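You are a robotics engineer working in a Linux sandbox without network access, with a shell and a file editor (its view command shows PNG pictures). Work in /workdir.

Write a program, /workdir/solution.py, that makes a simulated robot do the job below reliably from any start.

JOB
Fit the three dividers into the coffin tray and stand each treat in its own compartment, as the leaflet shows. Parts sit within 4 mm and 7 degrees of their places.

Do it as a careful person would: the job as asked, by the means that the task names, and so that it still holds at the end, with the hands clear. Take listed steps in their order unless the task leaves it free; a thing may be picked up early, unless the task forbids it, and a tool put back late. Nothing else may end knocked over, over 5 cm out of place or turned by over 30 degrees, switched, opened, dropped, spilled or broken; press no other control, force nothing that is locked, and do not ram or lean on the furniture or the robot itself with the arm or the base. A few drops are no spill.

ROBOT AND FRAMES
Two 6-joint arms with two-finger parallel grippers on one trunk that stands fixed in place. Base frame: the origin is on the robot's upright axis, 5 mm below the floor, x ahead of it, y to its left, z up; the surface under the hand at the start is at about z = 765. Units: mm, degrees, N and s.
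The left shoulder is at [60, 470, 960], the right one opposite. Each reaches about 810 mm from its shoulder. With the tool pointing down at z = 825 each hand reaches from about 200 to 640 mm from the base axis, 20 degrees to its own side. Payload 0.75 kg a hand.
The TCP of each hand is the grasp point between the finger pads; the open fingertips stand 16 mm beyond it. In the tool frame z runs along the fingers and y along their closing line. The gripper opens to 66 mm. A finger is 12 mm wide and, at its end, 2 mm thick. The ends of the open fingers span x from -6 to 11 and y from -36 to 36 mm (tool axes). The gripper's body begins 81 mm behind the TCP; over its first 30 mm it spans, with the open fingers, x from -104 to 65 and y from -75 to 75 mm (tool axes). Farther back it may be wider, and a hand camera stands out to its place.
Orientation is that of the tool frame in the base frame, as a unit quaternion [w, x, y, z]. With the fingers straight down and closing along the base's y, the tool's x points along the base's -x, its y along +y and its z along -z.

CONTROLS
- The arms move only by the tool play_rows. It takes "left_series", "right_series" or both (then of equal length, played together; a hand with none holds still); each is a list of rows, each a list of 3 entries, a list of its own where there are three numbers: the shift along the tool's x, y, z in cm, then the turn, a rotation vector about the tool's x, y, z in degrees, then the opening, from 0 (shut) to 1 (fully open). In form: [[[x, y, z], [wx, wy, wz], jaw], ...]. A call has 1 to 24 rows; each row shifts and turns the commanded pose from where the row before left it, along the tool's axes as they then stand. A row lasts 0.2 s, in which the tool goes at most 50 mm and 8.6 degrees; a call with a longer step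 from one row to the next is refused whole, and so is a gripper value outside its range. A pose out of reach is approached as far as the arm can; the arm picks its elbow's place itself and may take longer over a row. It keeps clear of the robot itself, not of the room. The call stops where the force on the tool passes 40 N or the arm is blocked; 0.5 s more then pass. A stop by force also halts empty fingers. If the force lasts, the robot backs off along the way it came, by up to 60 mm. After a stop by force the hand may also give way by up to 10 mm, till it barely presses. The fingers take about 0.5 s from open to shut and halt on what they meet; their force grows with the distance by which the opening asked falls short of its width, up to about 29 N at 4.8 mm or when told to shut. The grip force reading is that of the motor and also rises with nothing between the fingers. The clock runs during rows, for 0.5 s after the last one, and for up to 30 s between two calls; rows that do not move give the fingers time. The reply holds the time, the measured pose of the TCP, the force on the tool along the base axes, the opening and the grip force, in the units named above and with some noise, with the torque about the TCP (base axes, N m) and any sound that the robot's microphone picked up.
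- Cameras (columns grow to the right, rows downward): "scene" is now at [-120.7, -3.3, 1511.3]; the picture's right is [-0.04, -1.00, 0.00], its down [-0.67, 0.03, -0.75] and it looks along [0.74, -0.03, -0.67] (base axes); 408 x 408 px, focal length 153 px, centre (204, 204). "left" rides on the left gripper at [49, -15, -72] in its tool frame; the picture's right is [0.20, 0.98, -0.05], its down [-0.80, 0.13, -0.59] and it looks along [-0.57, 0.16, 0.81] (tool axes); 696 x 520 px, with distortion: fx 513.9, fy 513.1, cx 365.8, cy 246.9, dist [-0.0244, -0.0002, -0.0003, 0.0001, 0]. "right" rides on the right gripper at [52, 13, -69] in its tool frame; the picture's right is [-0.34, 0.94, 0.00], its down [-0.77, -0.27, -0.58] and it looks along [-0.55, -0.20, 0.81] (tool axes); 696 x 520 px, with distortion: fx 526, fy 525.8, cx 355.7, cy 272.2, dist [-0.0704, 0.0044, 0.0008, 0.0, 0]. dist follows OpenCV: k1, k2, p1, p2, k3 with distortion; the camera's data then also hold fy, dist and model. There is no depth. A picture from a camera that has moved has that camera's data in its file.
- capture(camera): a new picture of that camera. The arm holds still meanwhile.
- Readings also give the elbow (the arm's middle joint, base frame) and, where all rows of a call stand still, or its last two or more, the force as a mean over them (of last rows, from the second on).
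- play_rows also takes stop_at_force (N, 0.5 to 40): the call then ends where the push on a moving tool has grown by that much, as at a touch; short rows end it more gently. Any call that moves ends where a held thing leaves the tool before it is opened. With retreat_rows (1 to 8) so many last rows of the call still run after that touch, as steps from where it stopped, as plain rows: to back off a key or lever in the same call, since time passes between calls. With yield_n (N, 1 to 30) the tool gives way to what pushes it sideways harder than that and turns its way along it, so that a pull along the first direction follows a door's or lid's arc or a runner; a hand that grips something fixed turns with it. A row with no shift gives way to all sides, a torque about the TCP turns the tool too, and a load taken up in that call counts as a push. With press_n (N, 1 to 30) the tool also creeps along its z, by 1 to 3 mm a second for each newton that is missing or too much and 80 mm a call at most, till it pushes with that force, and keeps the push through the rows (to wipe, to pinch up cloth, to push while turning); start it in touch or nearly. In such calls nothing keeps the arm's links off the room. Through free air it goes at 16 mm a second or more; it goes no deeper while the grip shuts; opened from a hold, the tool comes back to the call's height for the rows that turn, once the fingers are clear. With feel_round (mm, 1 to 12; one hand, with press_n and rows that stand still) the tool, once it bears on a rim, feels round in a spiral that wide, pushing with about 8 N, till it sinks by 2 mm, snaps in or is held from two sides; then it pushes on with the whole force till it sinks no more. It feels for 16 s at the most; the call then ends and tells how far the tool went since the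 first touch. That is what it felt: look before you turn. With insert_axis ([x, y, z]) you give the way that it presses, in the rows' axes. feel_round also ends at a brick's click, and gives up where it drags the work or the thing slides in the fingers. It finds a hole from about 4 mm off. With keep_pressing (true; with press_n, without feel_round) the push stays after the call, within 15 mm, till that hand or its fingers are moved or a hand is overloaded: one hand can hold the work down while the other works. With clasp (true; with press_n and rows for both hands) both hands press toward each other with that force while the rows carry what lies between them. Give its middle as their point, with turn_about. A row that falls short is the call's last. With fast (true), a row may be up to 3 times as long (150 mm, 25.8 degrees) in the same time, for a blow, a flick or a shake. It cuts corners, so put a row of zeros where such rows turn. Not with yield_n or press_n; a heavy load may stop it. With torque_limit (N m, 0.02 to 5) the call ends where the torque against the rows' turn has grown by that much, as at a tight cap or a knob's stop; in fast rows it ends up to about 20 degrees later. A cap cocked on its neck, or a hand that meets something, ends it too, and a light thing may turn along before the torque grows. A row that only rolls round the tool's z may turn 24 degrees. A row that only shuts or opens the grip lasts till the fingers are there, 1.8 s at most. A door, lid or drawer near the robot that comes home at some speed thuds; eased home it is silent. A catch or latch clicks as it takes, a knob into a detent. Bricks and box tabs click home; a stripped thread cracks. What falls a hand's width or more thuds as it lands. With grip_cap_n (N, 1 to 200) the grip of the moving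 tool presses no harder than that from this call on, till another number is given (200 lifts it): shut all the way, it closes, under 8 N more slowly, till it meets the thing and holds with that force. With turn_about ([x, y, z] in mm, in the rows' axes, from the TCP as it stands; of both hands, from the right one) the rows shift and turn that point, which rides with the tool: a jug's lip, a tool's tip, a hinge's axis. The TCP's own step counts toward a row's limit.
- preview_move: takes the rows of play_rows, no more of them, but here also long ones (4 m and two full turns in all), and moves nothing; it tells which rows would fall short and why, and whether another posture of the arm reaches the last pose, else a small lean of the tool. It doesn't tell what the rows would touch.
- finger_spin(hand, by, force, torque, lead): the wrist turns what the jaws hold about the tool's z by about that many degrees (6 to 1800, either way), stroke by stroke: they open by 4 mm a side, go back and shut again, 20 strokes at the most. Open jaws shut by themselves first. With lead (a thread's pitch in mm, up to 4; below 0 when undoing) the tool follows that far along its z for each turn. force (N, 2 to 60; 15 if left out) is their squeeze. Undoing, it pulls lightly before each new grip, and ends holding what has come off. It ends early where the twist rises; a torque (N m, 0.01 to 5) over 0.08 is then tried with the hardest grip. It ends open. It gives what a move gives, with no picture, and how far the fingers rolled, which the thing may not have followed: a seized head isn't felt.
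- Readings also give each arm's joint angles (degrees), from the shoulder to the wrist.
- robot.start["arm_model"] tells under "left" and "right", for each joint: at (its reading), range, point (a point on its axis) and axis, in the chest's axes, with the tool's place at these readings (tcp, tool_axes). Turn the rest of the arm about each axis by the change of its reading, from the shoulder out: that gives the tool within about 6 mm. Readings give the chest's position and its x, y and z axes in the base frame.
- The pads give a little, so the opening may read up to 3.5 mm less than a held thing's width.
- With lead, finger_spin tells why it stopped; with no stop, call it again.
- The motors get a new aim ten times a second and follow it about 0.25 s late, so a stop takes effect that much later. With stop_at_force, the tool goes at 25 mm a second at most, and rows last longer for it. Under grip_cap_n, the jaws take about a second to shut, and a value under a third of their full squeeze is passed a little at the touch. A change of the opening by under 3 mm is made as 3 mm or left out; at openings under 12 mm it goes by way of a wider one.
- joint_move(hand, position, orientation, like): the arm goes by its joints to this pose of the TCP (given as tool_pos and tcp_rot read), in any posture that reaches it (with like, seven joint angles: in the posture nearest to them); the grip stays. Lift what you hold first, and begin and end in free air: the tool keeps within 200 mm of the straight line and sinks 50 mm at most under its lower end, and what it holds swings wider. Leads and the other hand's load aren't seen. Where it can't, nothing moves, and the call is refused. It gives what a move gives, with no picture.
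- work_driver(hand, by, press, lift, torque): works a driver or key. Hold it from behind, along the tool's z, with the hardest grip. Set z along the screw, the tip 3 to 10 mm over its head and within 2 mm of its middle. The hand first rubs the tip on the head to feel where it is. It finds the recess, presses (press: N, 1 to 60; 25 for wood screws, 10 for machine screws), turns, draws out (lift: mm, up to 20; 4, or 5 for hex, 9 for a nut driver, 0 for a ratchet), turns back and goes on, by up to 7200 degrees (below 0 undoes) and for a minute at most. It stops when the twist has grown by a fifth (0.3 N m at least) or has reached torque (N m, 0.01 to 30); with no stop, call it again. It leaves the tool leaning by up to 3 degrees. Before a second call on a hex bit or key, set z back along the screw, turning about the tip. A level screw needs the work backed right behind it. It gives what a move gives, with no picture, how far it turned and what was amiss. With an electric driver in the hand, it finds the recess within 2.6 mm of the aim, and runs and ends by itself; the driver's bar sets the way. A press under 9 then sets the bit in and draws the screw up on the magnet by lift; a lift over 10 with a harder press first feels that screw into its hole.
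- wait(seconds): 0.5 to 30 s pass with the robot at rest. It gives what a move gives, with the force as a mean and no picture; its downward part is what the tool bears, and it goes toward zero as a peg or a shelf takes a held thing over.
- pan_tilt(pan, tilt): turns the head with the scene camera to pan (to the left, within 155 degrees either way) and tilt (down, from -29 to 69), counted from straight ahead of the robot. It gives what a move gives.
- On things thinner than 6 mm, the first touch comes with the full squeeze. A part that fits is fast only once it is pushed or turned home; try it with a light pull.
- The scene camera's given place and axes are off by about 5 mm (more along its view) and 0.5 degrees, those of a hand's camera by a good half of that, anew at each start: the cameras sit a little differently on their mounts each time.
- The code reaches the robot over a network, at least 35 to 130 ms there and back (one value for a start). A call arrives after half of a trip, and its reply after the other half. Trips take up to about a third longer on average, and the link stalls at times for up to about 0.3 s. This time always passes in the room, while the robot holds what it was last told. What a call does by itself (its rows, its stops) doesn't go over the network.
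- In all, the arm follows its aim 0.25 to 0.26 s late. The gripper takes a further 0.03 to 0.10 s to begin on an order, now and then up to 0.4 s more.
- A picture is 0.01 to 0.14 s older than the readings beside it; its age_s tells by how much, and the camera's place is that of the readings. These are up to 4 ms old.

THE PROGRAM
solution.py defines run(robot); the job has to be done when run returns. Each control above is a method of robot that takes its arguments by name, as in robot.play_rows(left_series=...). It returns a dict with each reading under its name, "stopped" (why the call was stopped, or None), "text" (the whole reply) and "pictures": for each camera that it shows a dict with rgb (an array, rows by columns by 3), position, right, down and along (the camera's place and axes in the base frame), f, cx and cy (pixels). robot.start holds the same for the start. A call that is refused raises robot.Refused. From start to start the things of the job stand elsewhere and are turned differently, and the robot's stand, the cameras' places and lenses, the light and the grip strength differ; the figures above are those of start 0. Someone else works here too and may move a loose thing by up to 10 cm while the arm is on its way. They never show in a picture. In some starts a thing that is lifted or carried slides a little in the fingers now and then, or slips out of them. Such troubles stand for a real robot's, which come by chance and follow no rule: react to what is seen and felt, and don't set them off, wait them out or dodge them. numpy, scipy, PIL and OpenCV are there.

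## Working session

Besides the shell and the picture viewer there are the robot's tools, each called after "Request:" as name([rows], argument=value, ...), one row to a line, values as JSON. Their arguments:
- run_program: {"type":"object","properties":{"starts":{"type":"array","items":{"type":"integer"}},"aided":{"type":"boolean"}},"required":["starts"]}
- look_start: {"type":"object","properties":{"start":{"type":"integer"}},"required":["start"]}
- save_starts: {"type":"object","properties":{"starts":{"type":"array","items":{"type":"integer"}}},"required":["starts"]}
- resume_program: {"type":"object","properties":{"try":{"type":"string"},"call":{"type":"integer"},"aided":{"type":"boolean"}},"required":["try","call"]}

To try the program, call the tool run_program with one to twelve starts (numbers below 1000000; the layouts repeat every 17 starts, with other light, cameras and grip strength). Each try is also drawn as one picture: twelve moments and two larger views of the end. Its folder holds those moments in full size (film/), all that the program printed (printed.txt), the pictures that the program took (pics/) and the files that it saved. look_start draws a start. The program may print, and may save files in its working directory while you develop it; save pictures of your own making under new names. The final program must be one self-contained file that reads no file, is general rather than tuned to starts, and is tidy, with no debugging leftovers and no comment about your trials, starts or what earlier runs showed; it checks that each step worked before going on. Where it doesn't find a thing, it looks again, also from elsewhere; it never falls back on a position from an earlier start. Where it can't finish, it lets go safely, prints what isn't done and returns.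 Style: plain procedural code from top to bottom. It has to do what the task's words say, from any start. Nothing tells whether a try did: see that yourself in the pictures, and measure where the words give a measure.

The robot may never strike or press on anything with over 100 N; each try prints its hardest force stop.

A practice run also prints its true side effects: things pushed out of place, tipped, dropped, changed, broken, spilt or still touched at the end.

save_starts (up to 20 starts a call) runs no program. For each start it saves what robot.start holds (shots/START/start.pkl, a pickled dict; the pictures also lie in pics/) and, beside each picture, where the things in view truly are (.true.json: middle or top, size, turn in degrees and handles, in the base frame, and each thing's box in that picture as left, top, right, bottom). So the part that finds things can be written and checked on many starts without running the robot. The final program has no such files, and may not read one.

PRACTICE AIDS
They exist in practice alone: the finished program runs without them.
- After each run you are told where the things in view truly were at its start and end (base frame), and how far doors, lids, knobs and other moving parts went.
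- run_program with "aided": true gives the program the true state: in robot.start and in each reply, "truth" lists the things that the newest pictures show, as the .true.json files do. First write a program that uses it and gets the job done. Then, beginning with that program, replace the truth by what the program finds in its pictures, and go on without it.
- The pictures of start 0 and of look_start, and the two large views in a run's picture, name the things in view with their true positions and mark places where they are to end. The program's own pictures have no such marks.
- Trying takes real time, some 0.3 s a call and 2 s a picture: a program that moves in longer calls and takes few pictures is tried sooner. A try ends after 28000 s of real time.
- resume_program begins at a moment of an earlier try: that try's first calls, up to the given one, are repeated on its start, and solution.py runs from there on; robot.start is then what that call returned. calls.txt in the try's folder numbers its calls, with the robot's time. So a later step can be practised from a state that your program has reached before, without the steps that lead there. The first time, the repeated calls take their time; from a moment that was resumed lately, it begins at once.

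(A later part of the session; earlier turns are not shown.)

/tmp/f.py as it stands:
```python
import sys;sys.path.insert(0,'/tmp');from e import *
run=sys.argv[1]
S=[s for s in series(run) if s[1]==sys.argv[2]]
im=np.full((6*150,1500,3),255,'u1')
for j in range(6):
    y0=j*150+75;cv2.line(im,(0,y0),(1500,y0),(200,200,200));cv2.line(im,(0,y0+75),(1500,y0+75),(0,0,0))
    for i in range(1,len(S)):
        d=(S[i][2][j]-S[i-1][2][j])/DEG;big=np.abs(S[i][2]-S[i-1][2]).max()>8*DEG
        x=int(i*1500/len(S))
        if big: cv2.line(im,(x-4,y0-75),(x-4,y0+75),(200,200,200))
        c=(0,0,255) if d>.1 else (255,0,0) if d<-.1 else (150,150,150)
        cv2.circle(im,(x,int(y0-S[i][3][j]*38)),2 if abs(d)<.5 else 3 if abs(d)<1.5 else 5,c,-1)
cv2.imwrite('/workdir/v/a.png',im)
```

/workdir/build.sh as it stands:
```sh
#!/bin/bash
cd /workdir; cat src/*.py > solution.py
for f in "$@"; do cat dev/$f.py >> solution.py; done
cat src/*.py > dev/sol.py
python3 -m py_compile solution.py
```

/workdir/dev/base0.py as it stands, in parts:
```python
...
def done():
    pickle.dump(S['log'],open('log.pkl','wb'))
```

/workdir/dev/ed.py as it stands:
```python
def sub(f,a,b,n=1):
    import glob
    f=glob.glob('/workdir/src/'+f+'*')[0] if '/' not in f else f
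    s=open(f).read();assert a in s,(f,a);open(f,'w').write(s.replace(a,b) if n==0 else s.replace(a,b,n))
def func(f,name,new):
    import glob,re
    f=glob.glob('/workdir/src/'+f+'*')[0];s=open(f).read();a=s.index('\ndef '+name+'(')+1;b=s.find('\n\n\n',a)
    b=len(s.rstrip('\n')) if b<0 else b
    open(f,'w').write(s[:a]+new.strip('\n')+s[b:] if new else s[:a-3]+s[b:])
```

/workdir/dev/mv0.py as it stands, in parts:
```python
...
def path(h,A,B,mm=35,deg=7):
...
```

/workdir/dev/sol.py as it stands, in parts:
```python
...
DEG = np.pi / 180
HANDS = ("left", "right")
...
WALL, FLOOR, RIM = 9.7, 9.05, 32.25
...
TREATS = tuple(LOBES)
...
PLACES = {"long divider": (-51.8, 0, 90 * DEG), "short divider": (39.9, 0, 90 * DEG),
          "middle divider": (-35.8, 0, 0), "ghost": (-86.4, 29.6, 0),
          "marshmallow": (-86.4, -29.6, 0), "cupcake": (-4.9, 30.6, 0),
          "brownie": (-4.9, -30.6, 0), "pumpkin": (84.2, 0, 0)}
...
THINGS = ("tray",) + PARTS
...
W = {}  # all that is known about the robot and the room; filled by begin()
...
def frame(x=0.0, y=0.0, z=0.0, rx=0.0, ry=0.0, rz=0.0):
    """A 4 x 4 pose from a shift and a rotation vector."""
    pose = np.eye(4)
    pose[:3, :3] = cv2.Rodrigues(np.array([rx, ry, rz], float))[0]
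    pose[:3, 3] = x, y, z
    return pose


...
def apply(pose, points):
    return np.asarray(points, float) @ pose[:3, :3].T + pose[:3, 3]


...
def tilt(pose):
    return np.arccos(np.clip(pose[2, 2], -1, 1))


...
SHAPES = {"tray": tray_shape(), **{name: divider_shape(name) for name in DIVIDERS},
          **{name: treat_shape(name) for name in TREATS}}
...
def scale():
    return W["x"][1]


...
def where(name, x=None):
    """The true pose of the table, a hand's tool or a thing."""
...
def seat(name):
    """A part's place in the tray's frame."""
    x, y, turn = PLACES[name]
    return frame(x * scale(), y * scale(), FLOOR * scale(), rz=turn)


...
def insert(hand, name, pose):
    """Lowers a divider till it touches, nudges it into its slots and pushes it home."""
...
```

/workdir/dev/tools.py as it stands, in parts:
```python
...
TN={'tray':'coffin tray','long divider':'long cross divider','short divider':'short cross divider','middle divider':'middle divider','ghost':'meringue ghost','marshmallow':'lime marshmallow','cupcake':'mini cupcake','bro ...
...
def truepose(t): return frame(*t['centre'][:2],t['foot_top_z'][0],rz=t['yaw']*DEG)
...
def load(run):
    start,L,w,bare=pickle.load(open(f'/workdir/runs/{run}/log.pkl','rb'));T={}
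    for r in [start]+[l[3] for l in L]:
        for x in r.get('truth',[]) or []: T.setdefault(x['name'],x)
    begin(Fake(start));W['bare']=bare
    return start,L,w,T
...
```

Request:
run_program(starts=[34,35,36,37,38,39], aided=true)

```text
start 34: the program ran to its end; ended at 1093 s after 600 calls; force stops 0; side effects: none; picture: runs/012_start34/film.png
truly, at the start (base frame, mm): coffin tray middle [409.0, 60.0, 782.0], turned -84.0 degrees; long cross divider middle [399.0, 330.0, 786.0], turned 151.0 degrees; short cross divider middle [440.0, 403.0, 786.0], turned 151.0 degrees; middle divider middle [420.0, 366.0, 786.0], turned 151.0 degrees; meringue ghost middle [365.0, -226.0, 798.0], turned -66.0 degrees; lime marshmallow middle [371.0, -160.0, 791.0], turned -81.0 degrees; mini cupcake middle [508.0, -235.0, 797.0], turned 86.0 degrees; cobweb brownie middle [416.0, -225.0, 788.0], turned -94.0 degrees; pumpkin cake middle [494.0, -142.0, 793.0], turned 84.0 degrees; white serving slab middle [425.0, -205.0, 769.0], turned -83.0 degrees; sweets board leaflet middle [681.0, -83.0, 892.0], turned -89.0 degrees; divider holder middle [420.0, 366.0, 772.0], turned -119.0 degrees
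truly, at the end (base frame, mm): coffin tray middle [405.0, 75.0, 782.0], turned -83.0 degrees; long cross divider middle [398.0, 127.0, 789.0], turned 7.0 degrees; short cross divider middle [409.0, 36.0, 789.0], turned -173.0 degrees; middle divider middle [392.0, 358.0, 782.0], turned 151.0 degrees; meringue ghost middle [365.0, -226.0, 798.0], turned -66.0 degrees; lime marshmallow middle [371.0, -160.0, 791.0], turned -81.0 degrees; mini cupcake middle [508.0, -235.0, 797.0], turned 86.0 degrees; cobweb brownie middle [416.0, -225.0, 788.0], turned -94.0 degrees; pumpkin cake middle [494.0, -142.0, 793.0], turned 84.0 degrees; divider holder middle [419.0, 366.0, 772.0], turned -119.0 degrees; pizza box lid middle [491.0, 657.0, 804.0], turned to -0.0 degrees (shut 0.0, open 125.0); pizza box middle [474.0, 656.0, 785.0], turned 92.0 degrees; white serving slab middle [425.0, -205.0, 769.0], turned -83.0 degrees; flask cap middle [708.0, 391.0, 986.0], turned 79.0 degrees
truly, parts that move: pizza box lid turns from 0 (shut) to 125 (open) degrees: -0 at the start, -0 to -0 on the way, -0 at the end; straw box flap turns from 0 (shut) to 88 (open) degrees: 0 at the start, 0 to 0 on the way, 0 at the end
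AILED mid
#452 STOP None [" row 7 (row 7: the arm would meet the robot's body; short by 12.0 mm and 4.0 degrees)"]
423-454 find mid True
#455 STOP None [" row 1 (row 1: the arm would meet the robot's body; short by 7.0 mm and 2.0 degrees)"]
#458 STOP None [" row 1 (row 1: the arm would meet the robot's body; short by 11.0 mm and 3.0 degrees)"]
#461 STOP None [" row 4 (row 4: the arm would meet the robot's body; short by 6.0 mm and 2.0 degrees)"]
454-464 PICK FAILED mid
#480 STOP None [" row 7 (row 7: the arm would meet the robot's body; short by 3.0 mm and 3.0 degrees)"]
#496 STOP None [" row 7 (row 7: the arm would meet the robot's body; short by 3.0 mm and 1.0 degrees)"]
467-498 find mid True
#499 STOP None [" row 1 (row 1: the arm would meet the robot's body; short by 7.0 mm and 2.0 degrees)"]
#502 STOP None [" row 1 (row 1: the arm would meet the robot's body; short by 9.0 mm and 2.0 degrees)"]
#505 STOP None [" row 4 (row 4: the arm would meet the robot's body; short by 6.0 mm and 2.0 degrees)"]
498-508 PICK FAILED mid
#525 STOP None [" row 9 (row 9: the arm would meet the robot's body; short by 7.0 mm and 2.0 degrees)"]
#541 STOP None [" row 7 (row 7: the arm would meet the robot's body; short by 15.0 mm and 6.0 degrees)"]
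511-543 find mid True
#544 STOP None [" row 1 (row 1: the arm would meet the robot's body; short by 8.0 mm and 2.0 degrees)"]
#547 STOP None [" row 1 (row 1: the arm would meet the robot's body; short by 9.0 mm and 2.0 degrees)"]
#550 STOP None [" row 4 (row 4: the arm would meet the robot's body; short by 6.0 mm and 2.0 degrees)"]
543-553 PICK FAILED mid
#571 STOP None [" row 9 (row 9: the arm would meet the robot's body; short by 8.0 mm and 3.0 degrees)"]
#577 STOP None ["row 11 (row 11: the arm would meet the robot's body; short by 14.0 mm and 6.0 degrees)"]
#586 STOP None [" row 7 (row 7: the arm would meet the robot's body; short by 10.0 mm and 4.0 degrees)"]
556-588 find mid True
#589 STOP None [" row 1 (row 1: the arm would meet the robot's body; short by 6.0 mm and 2.0 degrees)"]
#592 STOP None [" row 1 (row 1: the arm would meet the robot's body; short by 10.0 mm and 2.0 degrees)"]
#595 STOP None [" row 4 (row 4: the arm would meet the robot's body; short by 7.0 mm and 2.0 degrees)"]
588-598 PICK FAILED mid
Not in place: middle divider, ghost, marshmallow, cupcake, brownie, pumpkin
VERDICT FAIL lon 0.9/0/0 sho 1.1/0/0 mid 247.7/126/90 gho 394.8/17/0 mar 317.2/0/0 cup 326.9/0/0 bro 304.0/0/0 pum 154.9/0/0
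cpu 192 calls 600

start 35: the program ran to its end; ended at 1151 s after 705 calls; force stops 0; side effects: none; picture: runs/012_start35/film.png
truly, at the start (base frame, mm): coffin tray middle [468.0, -138.0, 774.0], turned -69.0 degrees; long cross divider middle [469.0, -422.0, 778.0], turned 160.0 degrees; short cross divider middle [485.0, -343.0, 778.0], turned 160.0 degrees; middle divider middle [471.0, -380.0, 778.0], turned 160.0 degrees; meringue ghost middle [553.0, 84.0, 790.0], turned -81.0 degrees; lime marshmallow middle [424.0, 108.0, 784.0], turned 169.0 degrees; mini cupcake middle [420.0, 50.0, 789.0], turned -84.0 degrees; cobweb brownie middle [554.0, 158.0, 781.0], turned -71.0 degrees; pumpkin cake middle [488.0, 108.0, 786.0], turned 17.0 degrees; divider holder middle [471.0, -380.0, 765.0], turned -110.0 degrees; white serving slab middle [481.0, 110.0, 762.0], turned -77.0 degrees; sweets board leaflet middle [730.0, -299.0, 891.0], turned -94.0 degrees
truly, at the end (base frame, mm): coffin tray middle [467.0, -139.0, 774.0], turned -68.0 degrees; long cross divider middle [448.0, -93.0, 781.0], turned -158.0 degrees; short cross divider middle [482.0, -174.0, 781.0], turned 22.0 degrees; middle divider middle [454.0, -107.0, 781.0], turned -67.0 degrees; meringue ghost middle [464.0, -51.0, 790.0], turned -67.0 degrees; lime marshmallow middle [411.0, -70.0, 784.0], turned 116.0 degrees; mini cupcake middle [492.0, -122.0, 789.0], turned -106.0 degrees; cobweb brownie middle [437.0, -145.0, 781.0], turned -138.0 degrees; pumpkin cake middle [497.0, -214.0, 786.0], turned 66.0 degrees; divider holder middle [471.0, -380.0, 765.0], turned -110.0 degrees; pizza box lid middle [598.0, 453.0, 796.0], turned to -0.0 degrees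 (shut 0.0, open 125.0); pizza box middle [582.0, 454.0, 778.0], turned 87.0 degrees
truly, parts that move: pizza box lid turns from 0 (shut) to 125 (open) degrees: -0 at the start, -0 to -0 on the way, -0 at the end; straw box flap turns from 0 (shut) to 88 (open) degrees: 0 at the start, 0 to 0 on the way, 0 at the end
0-32 survey True
170-176 PICK FAILED gho
179-185 PICK FAILED gho
188-194 PICK FAILED gho
197-203 PICK FAILED gho
206-212 PICK FAILED gho
215-221 PICK FAILED gho
224-230 PICK FAILED gho
233-239 PICK FAILED gho
242-248 PICK FAILED gho
281-287 mar>tray 3.65
#319 STOP None [' row 3 (row 3: the arm would meet the other arm; short by 5.0 mm and 0.0 degrees)']
#323 STOP None [' row 1 (row 1: the arm would meet the other arm; short by 27.0 mm and 2.0 degrees)']
#324 STOP None [' row 1 (row 1: the arm would meet the other arm; short by 25.0 mm and 2.0 degrees)']
327-339 PICK FAILED cup
367-373 cup>tray 1.72
439-445 bro>table inf
476-482 bro>tray 2.75
509-515 bro>tray 1.33
551-558 PICK FAILED pum
562-571 find pum True
607-616 inspect ['ghost']
620-632 PICK FAILED gho
660-666 gho>tray 0.71
#699 STOP None [' row 4 (row 4: the arm would meet the other arm; short by 4.0 mm and 0.0 degrees)']
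All dividers and treats are in place.
VERDICT OK lon 0.7/0/0 sho 0.9/0/0 mid 0.6/1/0 gho 2.1/1/0 mar 3.5/0/0 cup 1.8/0/0 bro 1.4/0/0 pum 0.8/0/0
cpu 71 calls 705

start 36: the program ran to its end; ended at 1211 s after 799 calls; force stops 0; side effects: none; picture: runs/012_start36/film.png
truly, at the start (base frame, mm): coffin tray middle [547.0, -45.0, 769.0], turned -79.0 degrees; long cross divider middle [524.0, -280.0, 774.0], turned -160.0 degrees; short cross divider middle [554.0, -365.0, 774.0], turned 20.0 degrees; middle divider middle [539.0, -322.0, 774.0], turned 20.0 degrees; meringue ghost middle [521.0, 283.0, 787.0], turned -30.0 degrees; lime marshmallow middle [585.0, 235.0, 779.0], turned 96.0 degrees; mini cupcake middle [527.0, 189.0, 785.0], turned -8.0 degrees; cobweb brownie middle [653.0, 230.0, 776.0], turned 27.0 degrees; pumpkin cake middle [650.0, 292.0, 781.0], turned -51.0 degrees; divider holder middle [539.0, -322.0, 759.0], turned 110.0 degrees
truly, at the end (base frame, mm): coffin tray middle [546.0, -32.0, 769.0], turned -80.0 degrees; long cross divider middle [536.0, 22.0, 777.0], turned -170.0 degrees; short cross divider middle [553.0, -75.0, 777.0], turned 10.0 degrees; middle divider middle [539.0, 5.0, 777.0], turned -80.0 degrees; meringue ghost middle [561.0, 66.0, 788.0], turned -84.0 degrees; lime marshmallow middle [500.0, 54.0, 780.0], turned 76.0 degrees; mini cupcake middle [576.0, -22.0, 786.0], turned 11.0 degrees; cobweb brownie middle [513.0, -31.0, 777.0], turned 25.0 degrees; pumpkin cake middle [562.0, -122.0, 782.0], turned -121.0 degrees; divider holder middle [537.0, -320.0, 759.0], turned 110.0 degrees; pizza box lid middle [594.0, 538.0, 792.0], turned to -0.0 degrees (shut 0.0, open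 125.0); pizza box middle [576.0, 537.0, 773.0], turned 92.0 degrees
truly, parts that move: pizza box lid turns from 0 (shut) to 125 (open) degrees: -0 at the start, -0 to -0 on the way, -0 at the end; straw box flap turns from 0 (shut) to 88 (open) degrees: 0 at the start, 0 to 0 on the way, 0 at the end
0-31 survey True
107-174 INSERT FAILED sho
237-243 mid>table inf
350-356 mar>tray 0.78
385-391 cup>table inf
415-421 cup>tray 1.23
#481 STOP None [' row 3 (row 3: joint 2 at its end (1 is at the shoulder); short by 4.0 mm and 1.0 degrees)']
475-481 LOWER FAILED bro
483-483 other dest table
499-505 bro>table inf
535-541 bro>tray 0.72
570-576 bro>tray 3.24
603-609 bro>tray 2.24
638-644 bro>tray 2.03
670-676 bro>tray 1.20
743-749 pum>table inf
All dividers and treats are in place.
VERDICT OK lon 0.8/0/0 sho 1.1/0/0 mid 0.9/0/0 gho 1.4/4/0 mar 1.4/0/0 cup 1.6/0/0 bro 1.6/0/0 pum 1.3/0/0
cpu 75 calls 799

start 37: the program ran to its end; ended at 753 s after 468 calls; force stops 0; side effects: none; picture: runs/012_start37/film.png
truly, at the start (base frame, mm): coffin tray middle [460.0, -126.0, 780.0], turned -95.0 degrees; long cross divider middle [624.0, 35.0, 784.0], turned 150.0 degrees; short cross divider middle [663.0, 133.0, 778.0], turned 149.0 degrees; middle divider middle [645.0, 71.0, 784.0], turned 150.0 degrees; meringue ghost middle [529.0, -330.0, 796.0], turned -145.0 degrees; lime marshmallow middle [535.0, -393.0, 789.0], turned -179.0 degrees; mini cupcake middle [462.0, -359.0, 795.0], turned 137.0 degrees; cobweb brownie middle [376.0, -429.0, 786.0], turned 123.0 degrees; pumpkin cake middle [399.0, -350.0, 791.0], turned -114.0 degrees; white serving slab middle [459.0, -385.0, 767.0], turned -82.0 degrees; pizza box lid middle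 [664.0, 449.0, 801.0], turned to -0.0 degrees (shut 0.0, open 125.0); pizza box middle [648.0, 451.0, 783.0], turned 82.0 degrees; sweets board leaflet middle [714.0, -315.0, 893.0], turned -96.0 degrees
truly, at the end (base frame, mm): coffin tray middle [458.0, -128.0, 780.0], turned -95.0 degrees; long cross divider middle [461.0, -76.0, 787.0], turned 175.0 degrees; short cross divider middle [454.0, -168.0, 787.0], turned -5.0 degrees; middle divider middle [459.0, -92.0, 787.0], turned -95.0 degrees; meringue ghost middle [494.0, -44.0, 797.0], turned -96.0 degrees; lime marshmallow middle [436.0, -40.0, 790.0], turned 175.0 degrees; mini cupcake middle [488.0, -125.0, 796.0], turned -49.0 degrees; cobweb brownie middle [427.0, -121.0, 787.0], turned 101.0 degrees; pumpkin cake middle [452.0, -211.0, 792.0], turned 153.0 degrees; white serving slab middle [459.0, -385.0, 767.0], turned -82.0 degrees; pizza box lid middle [664.0, 449.0, 801.0], turned to -0.0 degrees (shut 0.0, open 125.0); pizza box middle [648.0, 451.0, 783.0], turned 82.0 degrees
truly, parts that move: pizza box lid turns from 0 (shut) to 125 (open) degrees: -0 at the start, -0 to -0 on the way, -0 at the end; straw box flap turns from 0 (shut) to 88 (open) degrees: 0 at the start, 0 to 0 on the way, 0 at the end
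0-31 survey True
109-115 sho>table inf
194-200 mid>table inf
312-318 mar>tray 0.73
All dividers and treats are in place.
VERDICT OK lon 1.6/0/0 sho 0.6/0/0 mid 2.1/0/0 gho 1.1/1/0 mar 0.7/0/0 cup 1.2/0/0 bro 1.1/0/0 pum 1.6/0/0
cpu 50 calls 468

start 38: the program ran to its end; ended at 935 s after 575 calls; force stops 0; side effects: none; picture: runs/012_start38/film.png
truly, at the start (base frame, mm): coffin tray middle [580.0, -83.0, 780.0], turned -88.0 degrees; long cross divider middle [516.0, 130.0, 784.0], turned -155.0 degrees; short cross divider middle [481.0, 206.0, 784.0], turned -155.0 degrees; middle divider middle [498.0, 168.0, 784.0], turned -155.0 degrees; meringue ghost middle [596.0, -371.0, 796.0], turned -37.0 degrees; lime marshmallow middle [494.0, -293.0, 789.0], turned 174.0 degrees; mini cupcake middle [480.0, -369.0, 795.0], turned 83.0 degrees; cobweb brownie middle [547.0, -349.0, 786.0], turned 157.0 degrees; pumpkin cake middle [586.0, -309.0, 791.0], turned 149.0 degrees; white serving slab middle [540.0, -338.0, 767.0], turned -98.0 degrees; divider holder middle [498.0, 168.0, 770.0], turned -65.0 degrees
truly, at the end (base frame, mm): coffin tray middle [548.0, -113.0, 780.0], turned -89.0 degrees; long cross divider middle [546.0, -62.0, 787.0], turned 1.0 degrees; short cross divider middle [548.0, -154.0, 787.0], turned 1.0 degrees; middle divider middle [546.0, -78.0, 787.0], turned -89.0 degrees; meringue ghost middle [576.0, -28.0, 797.0], turned -90.0 degrees; lime marshmallow middle [518.0, -25.0, 790.0], turned 116.0 degrees; mini cupcake middle [578.0, -106.0, 796.0], turned 38.0 degrees; cobweb brownie middle [516.0, -108.0, 787.0], turned 169.0 degrees; pumpkin cake middle [549.0, -197.0, 792.0], turned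 -105.0 degrees; white serving slab middle [540.0, -338.0, 767.0], turned -98.0 degrees; pizza box lid middle [597.0, 505.0, 802.0], turned to -0.0 degrees (shut 0.0, open 125.0); pizza box middle [581.0, 505.0, 783.0], turned 93.0 degrees; divider holder middle [496.0, 171.0, 770.0], turned -65.0 degrees
truly, parts that move: pizza box lid turns from 0 (shut) to 125 (open) degrees: -0 at the start, -0 to -0 on the way, -0 at the end; straw box flap turns from 0 (shut) to 88 (open) degrees: 0 at the start, 0 to 0 on the way, 0 at the end
0-30 survey True
30-30 pull r [-30.6 -25.7]
78-84 lon>table inf
168-174 sho>table inf
263-269 mid>table inf
459-465 bro>tray 2.17
490-496 bro>tray 2.20
All dividers and treats are in place.
VERDICT OK lon 1.4/0/0 sho 1.3/0/0 mid 1.6/0/0 gho 1.9/1/0 mar 2.4/0/0 cup 1.6/0/0 bro 1.5/0/0 pum 0.5/0/0
cpu 56 calls 575

start 39: the program ran to its end; ended at 874 s after 512 calls; force stops 0; side effects: none; picture: runs/012_start39/film.png
truly, at the start (base frame, mm): coffin tray middle [480.0, -70.0, 769.0], turned -67.0 degrees; long cross divider middle [490.0, -314.0, 773.0], turned -5.0 degrees; short cross divider middle [482.0, -399.0, 773.0], turned -5.0 degrees; middle divider middle [486.0, -357.0, 773.0], turned -5.0 degrees; meringue ghost middle [374.0, 165.0, 786.0], turned -102.0 degrees; lime marshmallow middle [452.0, 199.0, 779.0], turned -50.0 degrees; mini cupcake middle [506.0, 254.0, 784.0], turned 149.0 degrees; cobweb brownie middle [516.0, 192.0, 776.0], turned -31.0 degrees; pumpkin cake middle [415.0, 131.0, 781.0], turned -110.0 degrees; white serving slab middle [457.0, 183.0, 756.0], turned 113.0 degrees; divider holder middle [486.0, -357.0, 759.0], turned 85.0 degrees; black flask middle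 [685.0, 277.0, 866.0], turned 54.0 degrees; sweets board leaflet middle [727.0, -218.0, 895.0], turned -85.0 degrees
truly, at the end (base frame, mm): coffin tray middle [480.0, -60.0, 769.0], turned -68.0 degrees; long cross divider middle [461.0, -11.0, 776.0], turned 22.0 degrees; short cross divider middle [495.0, -98.0, 776.0], turned 21.0 degrees; middle divider middle [467.0, -25.0, 776.0], turned -69.0 degrees; meringue ghost middle [475.0, 34.0, 786.0], turned -68.0 degrees; lime marshmallow middle [422.0, 11.0, 779.0], turned 62.0 degrees; mini cupcake middle [508.0, -46.0, 785.0], turned -175.0 degrees; cobweb brownie middle [449.0, -69.0, 776.0], turned -52.0 degrees; pumpkin cake middle [514.0, -140.0, 781.0], turned -87.0 degrees; pizza box lid middle [486.0, 507.0, 790.0], turned to -0.0 degrees (shut 0.0, open 125.0); pizza box middle [470.0, 505.0, 771.0], turned 96.0 degrees; divider holder middle [485.0, -357.0, 759.0], turned 85.0 degrees; white serving slab middle [457.0, 183.0, 756.0], turned 113.0 degrees
truly, parts that move: pizza box lid turns from 0 (shut) to 125 (open) degrees: -0 at the start, -0 to -0 on the way, -0 at the end; straw box flap turns from 0 (shut) to 88 (open) degrees: 0 at the start, 0 to 0 on the way, 0 at the end
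0-31 survey True
#191 STOP None [' row 5 (row 5: the arm would meet the other arm; short by 4.0 mm and 0.0 degrees)']
198-210 PICK FAILED mar
279-285 cup>table inf
324-333 find bro True
360-366 bro>table inf
395-401 bro>tray 1.07
465-471 pum>tray 0.84
All dividers and treats are in place.
VERDICT OK lon 0.9/0/0 sho 0.4/0/0 mid 1.3/0/0 gho 0.8/0/0 mar 3.2/0/0 cup 2.5/0/0 bro 1.9/0/0 pum 1.8/0/0
cpu 57 calls 512
```

```bash
cd /workdir
git init -q 2>/dev/null; printf 'runs\nshots\nv\nstart*\n__pycache__\n' > .gitignore; git add -A >/dev/null 2>&1; git commit -qm "full pipeline" >/dev/null 2>&1; head -12 runs/012_start34/printed.txt | cut -c1-200; cat runs/012_start34/notes.txt | head -32; grep -v "\[" runs/012_start36/notes.txt | sed -n 13,60p | tr '\n' ';'
```

```text
0-32 survey True
99-167 INSERT FAILED sho
#222 STOP stopped in row 4 (left hand): the held thing left the tool; the commanded pose is now the measured one []
222-226 GONE
#240 STOP None ["row 10 (row 10: the arm would meet the robot's body; short by 8.0 mm and 3.0 degrees)"]
#274 STOP None [" row 7 (row 7: the arm would meet the robot's body; short by 7.0 mm and 3.0 degrees)"]
226-276 find mid True
#277 STOP None [" row 1 (row 1: the arm would meet the robot's body; short by 8.0 mm and 2.0 degrees)"]
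#280 STOP None [" row 1 (row 1: the arm would meet the robot's body; short by 11.0 mm and 2.0 degrees)"]
#283 STOP None [" row 4 (row 4: the arm would meet the robot's body; short by 8.0 mm and 2.0 degrees)"]
276-286 PICK FAILED mid
#319 STOP None [" row 7 (row 7: the arm would meet the robot's body; short by 11.0 mm and 4.0 degrees)"]
#36 lon 0.1 l (180, 0, -16) tray
#47 pick gap 3.9
#62 lon [0.7] [0.4 0.6] [20.7 22.6]
#65 lon [-0.2] [0.5 0.5] [18.8 19.8]
#69 lon [-1.] [0.2 0.2] [7.  5.9]
#72 lon [-0.7] [0.5 0.8] [-0.1 -0.2]
#78 lon misfit 0.42
#83 sho 0.2 l (180, 5, 16) tray
#93 pick gap 3.9
#110 sho [0.4] [2. 2.] [23.7 23. ]
#113 sho [0.3] [1.8 1.9] [23.7 22.9]
#116 sho [-0.1] [0.7 0.3] [23.5 22.6]
#119 sho [0.1] [-0.2 -0.8] [20.9 22.6]
#129 sho [-0.3] [0.8 1. ] [22.5 22.6]
#132 sho [-0.1] [0.6 0.6] [19.8 22.6]
#135 sho [0.] [ 0.7 -0.1] [19.6 22.6]
#138 sho [0.] [ 0.1 -0.4] [19.1 22.5]
#149 sho [0.1] [4.1 4. ] [23.9 23.4]
#160 sho [1.6] [ 0.1 -0.3] [22.1 22.3]
#163 sho [0.6] [ 0.5 -0.6] [19.7 22. ]
#166 sho [0.5] [ 0.5 -0.8] [18.7 22. ]
#184 sho [-0.9] [2.1 2.3] [23.8 24.3]
#187 sho [-0.9] [0.3 0.6] [23. 22.]
#190 sho [-0.4] [-0.7  0.8] [18.6 22.8]
#194 sho [-0.2] [ 0.6 -1.1] [18.6 17.2]
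#198 sho [0.5] [-0.8 -1.1] [7.9 8.4]
#201 sho [0.5] [-0.4 -1.8] [-0.1 -1.3]
#207 sho misfit 0.24
#211 mid 0.1 l (180, 0, 16) tray
#221 pick gap 3.9
#276 mid 0.6 l (180, -15, -32) tray
#321 mid 0.6 l (180, -15, -32) tray
#300 pick gap 31.9;#322 gho misfit 0.41;#326 mar 0.4 l (0, 20, 0) tray;#336 pick gap 29.6;#363 cup 7.3 l (90, -5, 0) table;#373 pick gap 35.9;#395 cup 3.1 r (0, 30, 0) tray;#404 pick gap 34.2;#425 cup 8.1 r (345, 35, 0) tray;#434 pick gap 35.3;#454 cup misfit 0.41;#458 bro 5.2 l (0, 30, 0) tray;#468 pick gap 33.1;#509 bro 0.6 r (120, 20, 0) tray;#521 pick gap 33.6;#545 bro 1.3 r (90, 25, 0) tray;#555 pick gap 33.2;#580 bro 2.5 r (75, 20, 0) tray;#591 pick gap 32.9;#613 bro 1.7 r (75, 25, 0) tray;#622 pick gap 34.4;#648 bro 2.3 r (60, 20, 0) tray;#657 pick gap 32.9;#680 bro 1.2 r (45, 25, 0) tray;#691 pick gap 33.1;#712 bro misfit 0.50;#716 pum 4.9 l (345, 20, 0) table;#727 pick gap 34.0;#753 pum 0.4 r (105, 15, 0) tray;#765 pick gap 33.8;#789 pum misfit 0.35;
```

```bash
cd /workdir && python3 dev/show.py 012_start36 bro 1.6 6 562 563 567 568 575 576 595 596 600 601 608 609
```

```text
(no output)
```

View /workdir/v/a.png

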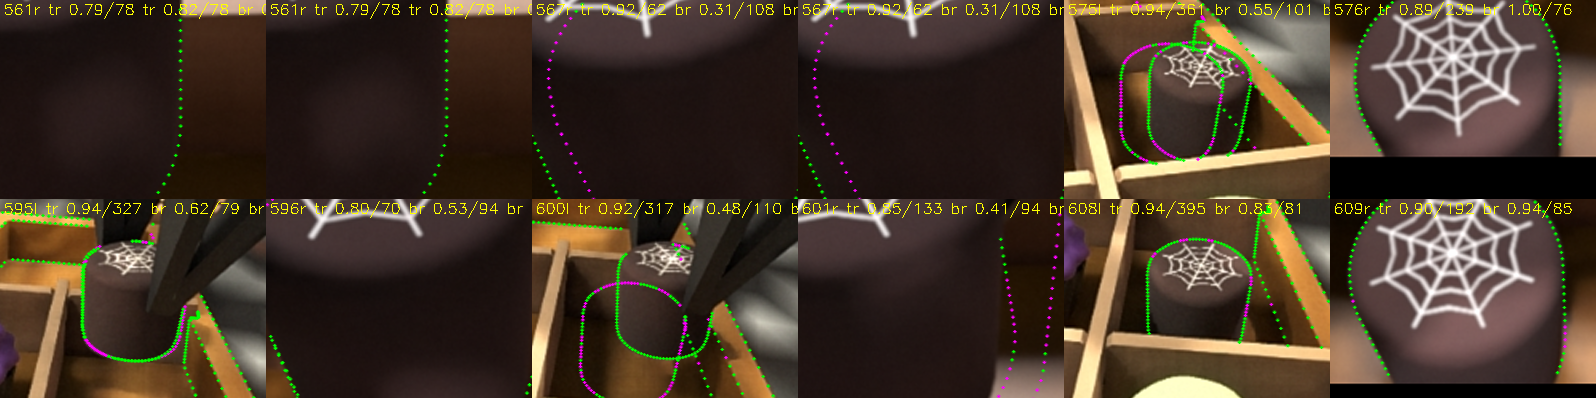

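```bash
cd /workdir && cat > dev/cmp.py <<'E'
# cmp.py run name first last : truth vs estimate (after each picture) in the seat's frame
import sys;sys.path.insert(0,'/workdir/dev')
from tools import *
np.set_printoptions(precision=1)
def series(run):
    start,L,w,T=load(run);T={};C=[l for l in L if l[1]=='capture']
    for l,nx in zip(C,C[1:]):
        for x in l[3].get('truth',[]): T[x['name']]=x
        W.update(nx[4]);W['q']=l[4]['q']
        yield l,dict(T),{x['name'] for x in l[3].get('truth',[])}
if __name__=='__main__':
  run,name=sys.argv[1],[n for n in THINGS if n.startswith(sys.argv[2])][0]
  for l,T,fresh in series(run):
    if not int(sys.argv[3])<=l[0]<=int(sys.argv[4]) or TN[name] not in fresh: continue
    t=T[TN[name]];s=T['coffin tray']['size'][0]/269;S=truepose(T['coffin tray'])@seat(name);m=SHAPES[name]['middle']*s
    e=inv(where('tray')@seat(name))@where(name)
    print(l[0],l[2]['camera'][0],l[4]['on'][name][:2],W['on'][name][:2],'true',apply(inv(S),t['centre'])-m,t['tilt'],'est',apply(e,m)-m,round(tilt(e)/DEG),'tray',T['coffin tray']['centre'][:2])
E
python3 dev/cmp.py 012_start36 bro 510 712;  python3 dev/show.py 012_start36 bro .56 4 550 552 560 561 566 567 595 596
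```

```text
513 r ta ta true [ -69.5 -120.6   -9.6] 0 est [ -68.4 -121.1   -9.1] 2 tray [546.0, -32.0]
515 r ta ri true [ -69.5 -120.6   -9.6] 0 est [ -66.1 -131.9   22.4] 2 tray [546.0, -32.0]
526 l ri ri true [ 2.1 -2.2 35.4] 3 est [ 0.6 -3.  36. ] 1 tray [546.0, -32.0]
527 r ri ri true [ 2.1 -2.2 35.4] 3 est [ 0.4 -2.8 36.6] 2 tray [546.0, -32.0]
532 l ri ri true [0.7 1.1 6.4] 1 est [-1.3  0.6  7.2] 0 tray [546.0, -32.0]
533 r ri tr true [0.7 1.1 6.4] 1 est [ 0.1  1.2 -0. ] 0 tray [546.0, -32.0]
540 l tr tr true [1.  3.  0.4] 0 est [-0.3  3.   1.4] 0 tray [546.0, -32.0]
541 r tr tr true [1.  3.  0.4] 0 est [1.1 1.7 2.2] 1 tray [546.0, -32.0]
545 r tr tr true [1.  3.  0.4] 0 est [1.4 1.4 2.4] 1 tray [546.0, -32.0]
548 r tr tr true [1.  3.  0.4] 0 est [1.2 1.5 2.2] 1 tray [546.0, -32.0]
550 r tr ri true [1.  3.  0.4] 0 est [  0.1 -10.3  30.7] 1 tray [546.0, -32.0]
560 l ri ri true [-1.5  0.4 38.4] 1 est [ 9.7 -2.2 30.5] 5 tray [546.0, -32.0]
561 r ri ri true [-1.5  0.4 38.4] 1 est [ 9.5 -2.5 30.6] 5 tray [546.0, -32.0]
566 l ri ri true [-11.8   5.3  15.4] 6 est [-1.7  2.3  6.3] 1 tray [546.0, -32.0]
567 r ri tr true [-11.8   5.3  15.4] 6 est [-0.8 -1.8  0. ] 0 tray [546.0, -32.0]
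575 l tr tr true [  0.2 -13.1   0.4] 0 est [  0.9 -13.3   0.4] 0 tray [546.0, -32.0]
576 r tr tr true [  0.2 -13.1   0.4] 0 est [  0.1 -13.    0.9] 1 tray [546.0, -32.0]
580 r tr tr true [  0.2 -13.1   0.4] 0 est [  0.4 -13.    0.9] 1 tray [546.0, -32.0]
583 r tr tr true [  0.2 -13.1   0.4] 0 est [  0.5 -13.    0.9] 1 tray [546.0, -32.0]
585 r tr ri true [  0.2 -13.1   0.4] 0 est [  3.1 -23.1  29.5] 1 tray [546.0, -32.0]
595 l ri ri true [-0.3  1.3 41.4] 1 est [ 5.5  1.6 37.6] 4 tray [546.0, -32.0]
596 r ri ri true [-0.3  1.3 41.4] 1 est [-3.6 13.8 22.5] 3 tray [546.0, -32.0]
600 l ri ri true [  3.3 -12.6  24.4] 2 est [ 11.3 -12.3  18.3] 1 tray [546.0, -32.0]
601 r ri tr true [  3.3 -12.6  24.4] 2 est [-0.9 -0.2 -0. ] 0 tray [546.0, -32.0]
608 l tr tr true [-8.5  0.7  0.4] 0 est [-5.2  0.7 -1.6] 0 tray [546.0, -32.0]
609 r tr tr true [-8.5  0.7  0.4] 0 est [-9.1  0.8  0.9] 1 tray [546.0, -32.0]
613 r tr tr true [-8.5  0.7  0.4] 0 est [-9.   0.8  0.9] 1 tray [546.0, -32.0]
616 r tr tr true [-8.5  0.7  0.4] 0 est [-9.   0.8  0.9] 1 tray [546.0, -32.0]
618 r tr ri true [-8.5  0.7  0.4] 0 est [-4.2 -8.3 31.6] 1 tray [546.0, -32.0]
627 l ri ri true [-1.5  0.4 38.4] 1 est [-0.4  1.2 37.4] 1 tray [546.0, -32.0]
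628 r ri ri true [-1.5  0.4 38.4] 1 est [-3.2  0.9 35. ] 4 tray [546.0, -32.0]
632 l ri ri true [ 1.3 -1.1 10.4] 4 est [ 9.2 -3.   3.1] 3 tray [546.0, -32.0]
633 r ri tr true [ 1.3 -1.1 10.4] 4 est [ 1.4 -0.9  0. ] 0 tray [546.0, -32.0]
643 l tr tr true [ 2.1 -8.3  0.4] 0 est [ 1.2 -7.8  1.1] 1 tray [546.0, -32.0]
644 r tr tr true [ 2.1 -8.3  0.4] 0 est [ 1.7 -8.   0.7] 0 tray [546.0, -32.0]
648 r tr tr true [ 2.1 -8.3  0.4] 0 est [ 2.1 -8.   0.7] 0 tray [546.0, -32.0]
651 r tr tr true [ 2.1 -8.3  0.4] 0 est [ 2.2 -8.   0.7] 0 tray [546.0, -32.0]
653 r tr ri true [ 2.1 -8.3  0.4] 0 est [  6.8 -20.4  32.8] 1 tray [546.0, -32.0]
661 l ri ri true [-1.1  2.4 44.4] 0 est [-0.7  3.2 43.5] 0 tray [546.0, -32.0]
662 r ri ri true [-1.1  2.4 44.4] 0 est [-3.6 -2.5 47.9] 2 tray [546.0, -32.0]
666 l ri ri true [1.7 7.  2.4] 2 est [2.2 6.9 2. ] 3 tray [546.0, -32.0]
667 r ri tr true [1.7 7.  2.4] 2 est [-0.3 -0.6  0. ] 0 tray [546.0, -32.0]
675 l tr tr true [-4.2  1.9  0.4] 0 est [-5.6  0.3  1. ] 1 tray [546.0, -32.0]
676 r tr tr true [-4.2  1.9  0.4] 0 est [-4.9  1.1  0.6] 1 tray [546.0, -32.0]
680 r tr tr true [-4.2  1.9  0.4] 0 est [-4.4  1.6  0.6] 1 tray [546.0, -32.0]
683 r tr tr true [-4.2  1.9  0.4] 0 est [-4.4  1.6  0.6] 1 tray [546.0, -32.0]
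685 r tr ri true [-4.2  1.9  0.4] 0 est [ -0.5 -10.2  28.1] 2 tray [546.0, -32.0]
696 l ri ri true [-2.3  1.6 42.4] 1 est [-1.4  2.8 40.9] 1 tray [546.0, -32.0]
697 r ri ri true [-2.3  1.6 42.4] 1 est [-1.6  2.6 41.1] 1 tray [546.0, -32.0]
701 l ri ri true [-1.6 -0.5  5.4] 0 est [-1.6 -1.3  4.7] 0 tray [546.0, -32.0]
702 r ri tr true [-0.7 -0.7  5.4] 0 est [-1.1  0.2  0. ] 0 tray [546.0, -32.0]
711 l tr tr true [-1.5  0.4  0.4] 0 est [-0.8  0.3  0.3] 0 tray [546.0, -32.0]
712 r tr tr true [-1.5  0.4  0.4] 0 est [-1.9  0.6  1. ] 1 tray [546.0, -32.0]
```

View /workdir/v/a.png

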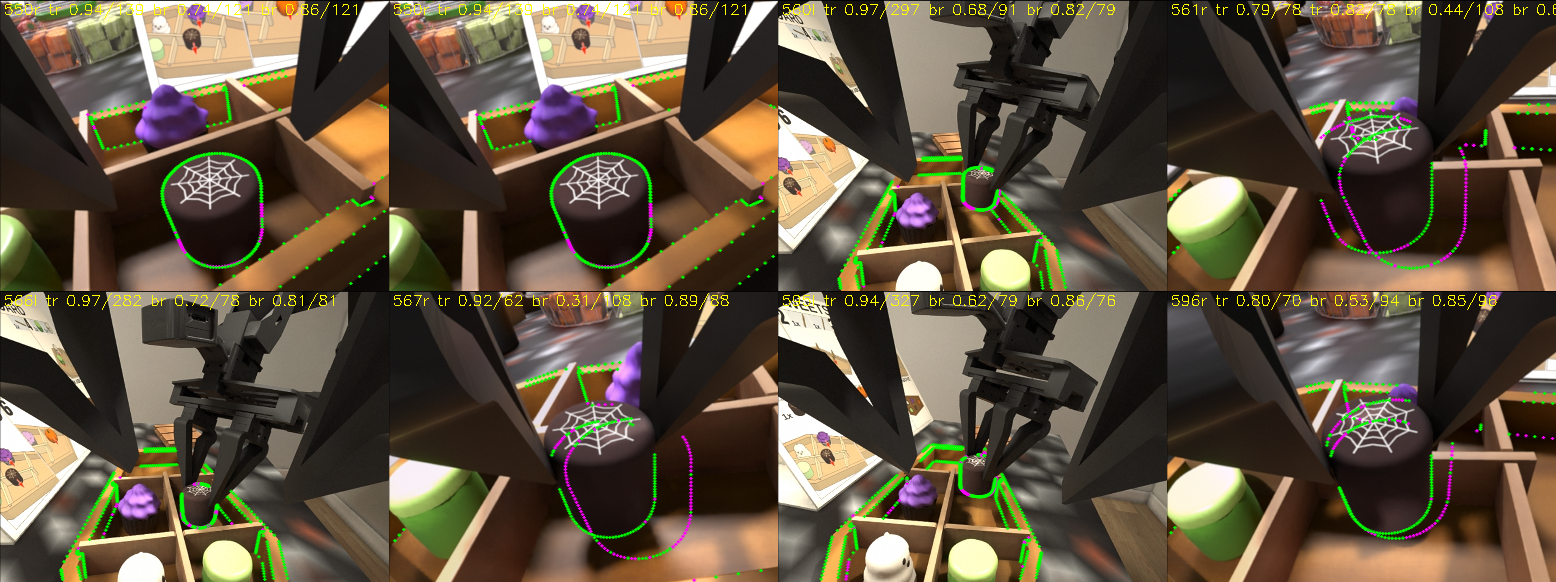

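```bash
cd /workdir && cat > dev/budget.py <<'E'
import sys;sys.path.insert(0,'/workdir/dev')
from cmp import *
for run in sys.argv[1:]:
    last={};stage={};done=set()
    for l,T,fresh in series(run):
        for name in TREATS:
            if name not in W['on'] or name not in l[4]['on'] or TN[name] not in fresh or name in done: continue
            t=T[TN[name]];s=T['coffin tray']['size'][0]/269;x,y,_=PLACES[name];S=truepose(T['coffin tray'])@frame(x*s,y*s,FLOOR*s);m=SHAPES[name]['middle']*s
            tr=apply(inv(S),t['centre'])-m;e=apply(inv(where('tray')@seat(name))@where(name),m)-m
            if W['on'][name] in HANDS and l[4]['on'][name] in HANDS: last[name]=(e-tr,t['tilt'],(inv(where('tray'))@where(W['on'][name]))[:2,1]);stage[name]=0
            elif l[4]['on'][name]=='tray' and name in stage:
                stage[name]+=1
                if stage[name]==2: print(run[-3:],name[:3],'held est-true',*last[name],'| final true',tr[:2],'est-true',e-tr,'scale %.3f'%(scale()/s));done.add(name)
E
python3 dev/budget.py 012_start3{5,6,7,8,9}; python3 dev/show.py 012_start35 gho .56 4 173 182 623 625
```

```text
t35 mar held est-true [-1.3  1.5  0.3] 1 [-0.9  0.5] | final true [ -8.  -10.9] est-true [-0.5 -1.1  0.4] scale 0.999
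t35 cup held est-true [ 1.8 -0.3 -0.8] 2 [-1. -0.] | final true [-1.6 -7.2] est-true [-0.1  0.4  0.4] scale 1.000
t35 bro held est-true [  1.6  10.  -28.4] 9 [-1.  0.] | final true [ -3.8 -10.6] est-true [ 0.8 -0.2 -0. ] scale 1.001
t35 pum held est-true [-0.3 -1.2 -0.6] 3 [ 0. -1.] | final true [ 0.6 -0.3] est-true [-0.1  0.1 -1.1] scale 1.001
t35 gho held est-true [ 0.8 -0.6 -0.4] 2 [-0.  1.] | final true [-2.  -1.7] est-true [ 0.1 -0.2 -0.5] scale 1.000
t36 gho held est-true [-0.2 -1.4 -0.4] 3 [-0.9  0.5] | final true [-1.4  0.1] est-true [ 0.  -0.3 -1.4] scale 1.000
t36 mar held est-true [-1.8  0.3  0.2] 1 [-0.9  0.5] | final true [-0.   2.3] est-true [ 2.1 -2.9  2.2] scale 1.000
t36 cup held est-true [-0.1  0.9  0.2] 2 [-1.  -0.3] | final true [ 1.9 -5.8] est-true [-0.8  0.8  0.4] scale 1.000
t36 bro held est-true [-2.  -0.5  0.9] 1 [-0.9 -0.5] | final true [1. 3.] est-true [ 0.1 -1.4  1.8] scale 1.000
t36 pum held est-true [ 1.2  3.1 -2. ] 1 [-0.9 -0.5] | final true [1.3 0.1] est-true [-0.1 -0.7 -0.3] scale 1.000
t37 gho held est-true [ 0.3  1.5 -0.3] 5 [-0.9 -0.5] | final true [-0.4 -1.1] est-true [ 1.2  0.5 -0.2] scale 1.001
t37 mar held est-true [ 0.9 -0.   0.6] 0 [ 0.9 -0.5] | final true [ 2.7 -0.8] est-true [0.3 1.  0.7] scale 1.001
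t37 cup held est-true [ 1.3  3.5 -2. ] 1 [1. 0.] | final true [-0.7 -1. ] est-true [0.1 1.2 0.9] scale 1.001
t37 bro held est-true [-1.4  0.2  1. ] 2 [-1.   0.3] | final true [ 0.6 -0.9] est-true [0.4 0.4 0.8] scale 1.001
t37 pum held est-true [ 8.2  0.9 -6.4] 2 [0. 1.] | final true [-1.   1.3] est-true [ 0.  -0.2  0.3] scale 1.001
t38 gho held est-true [-1.1 -0.5 -0.5] 1 [-1.  -0.2] | final true [ 1.9 -0.1] est-true [-1.2  0.5 -0.8] scale 0.998
t38 mar held est-true [0.7 0.5 0.8] 1 [-1. -0.] | final true [-2.1  1.1] est-true [-0.   0.1  0.2] scale 0.997
t38 cup held est-true [0.4 0.6 0.5] 1 [-1.  -0.3] | final true [-1.6 -0.5] est-true [-1.   0.1  0.1] scale 0.997
t38 bro held est-true [ 1.1 -0.7 -0.4] 2 [-1.  -0.3] | final true [ 2.2 -8.4] est-true [0.1 0.  0.3] scale 0.997
t38 pum held est-true [-0.1 -0.2 -1.9] 3 [0.5 0.9] | final true [-0.2 -0.5] est-true [-0.4  0.9 -0.4] scale 0.997
t39 gho held est-true [-1.1 -0.  -1.4] 2 [-0.9  0.5] | final true [-0.7  0.3] est-true [-0.1 -1.1  0.4] scale 1.000
t39 mar held est-true [-0.5 -5.6 -4.6] 10 [ 0.7 -0.7] | final true [0.8 3.1] est-true [ 0.1 -1.   1.2] scale 1.000
t39 cup held est-true [-0.6 -0.7 -0. ] 9 [-1.  -0.3] | final true [ 2.5 -0.1] est-true [-0.9  0.4  0.8] scale 0.999
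t39 bro held est-true [ 1.6 -2.8 -0.6] 1 [ 1.  -0.3] | final true [1.8 4.6] est-true [-0.1 -0.7  0.9] scale 0.999
t39 pum held est-true [-0.  -0.2 -0.4] 2 [-0.3 -1. ] | final true [ 3.4 -2.7] est-true [-0.3  0.7 -0. ] scale 0.999
```

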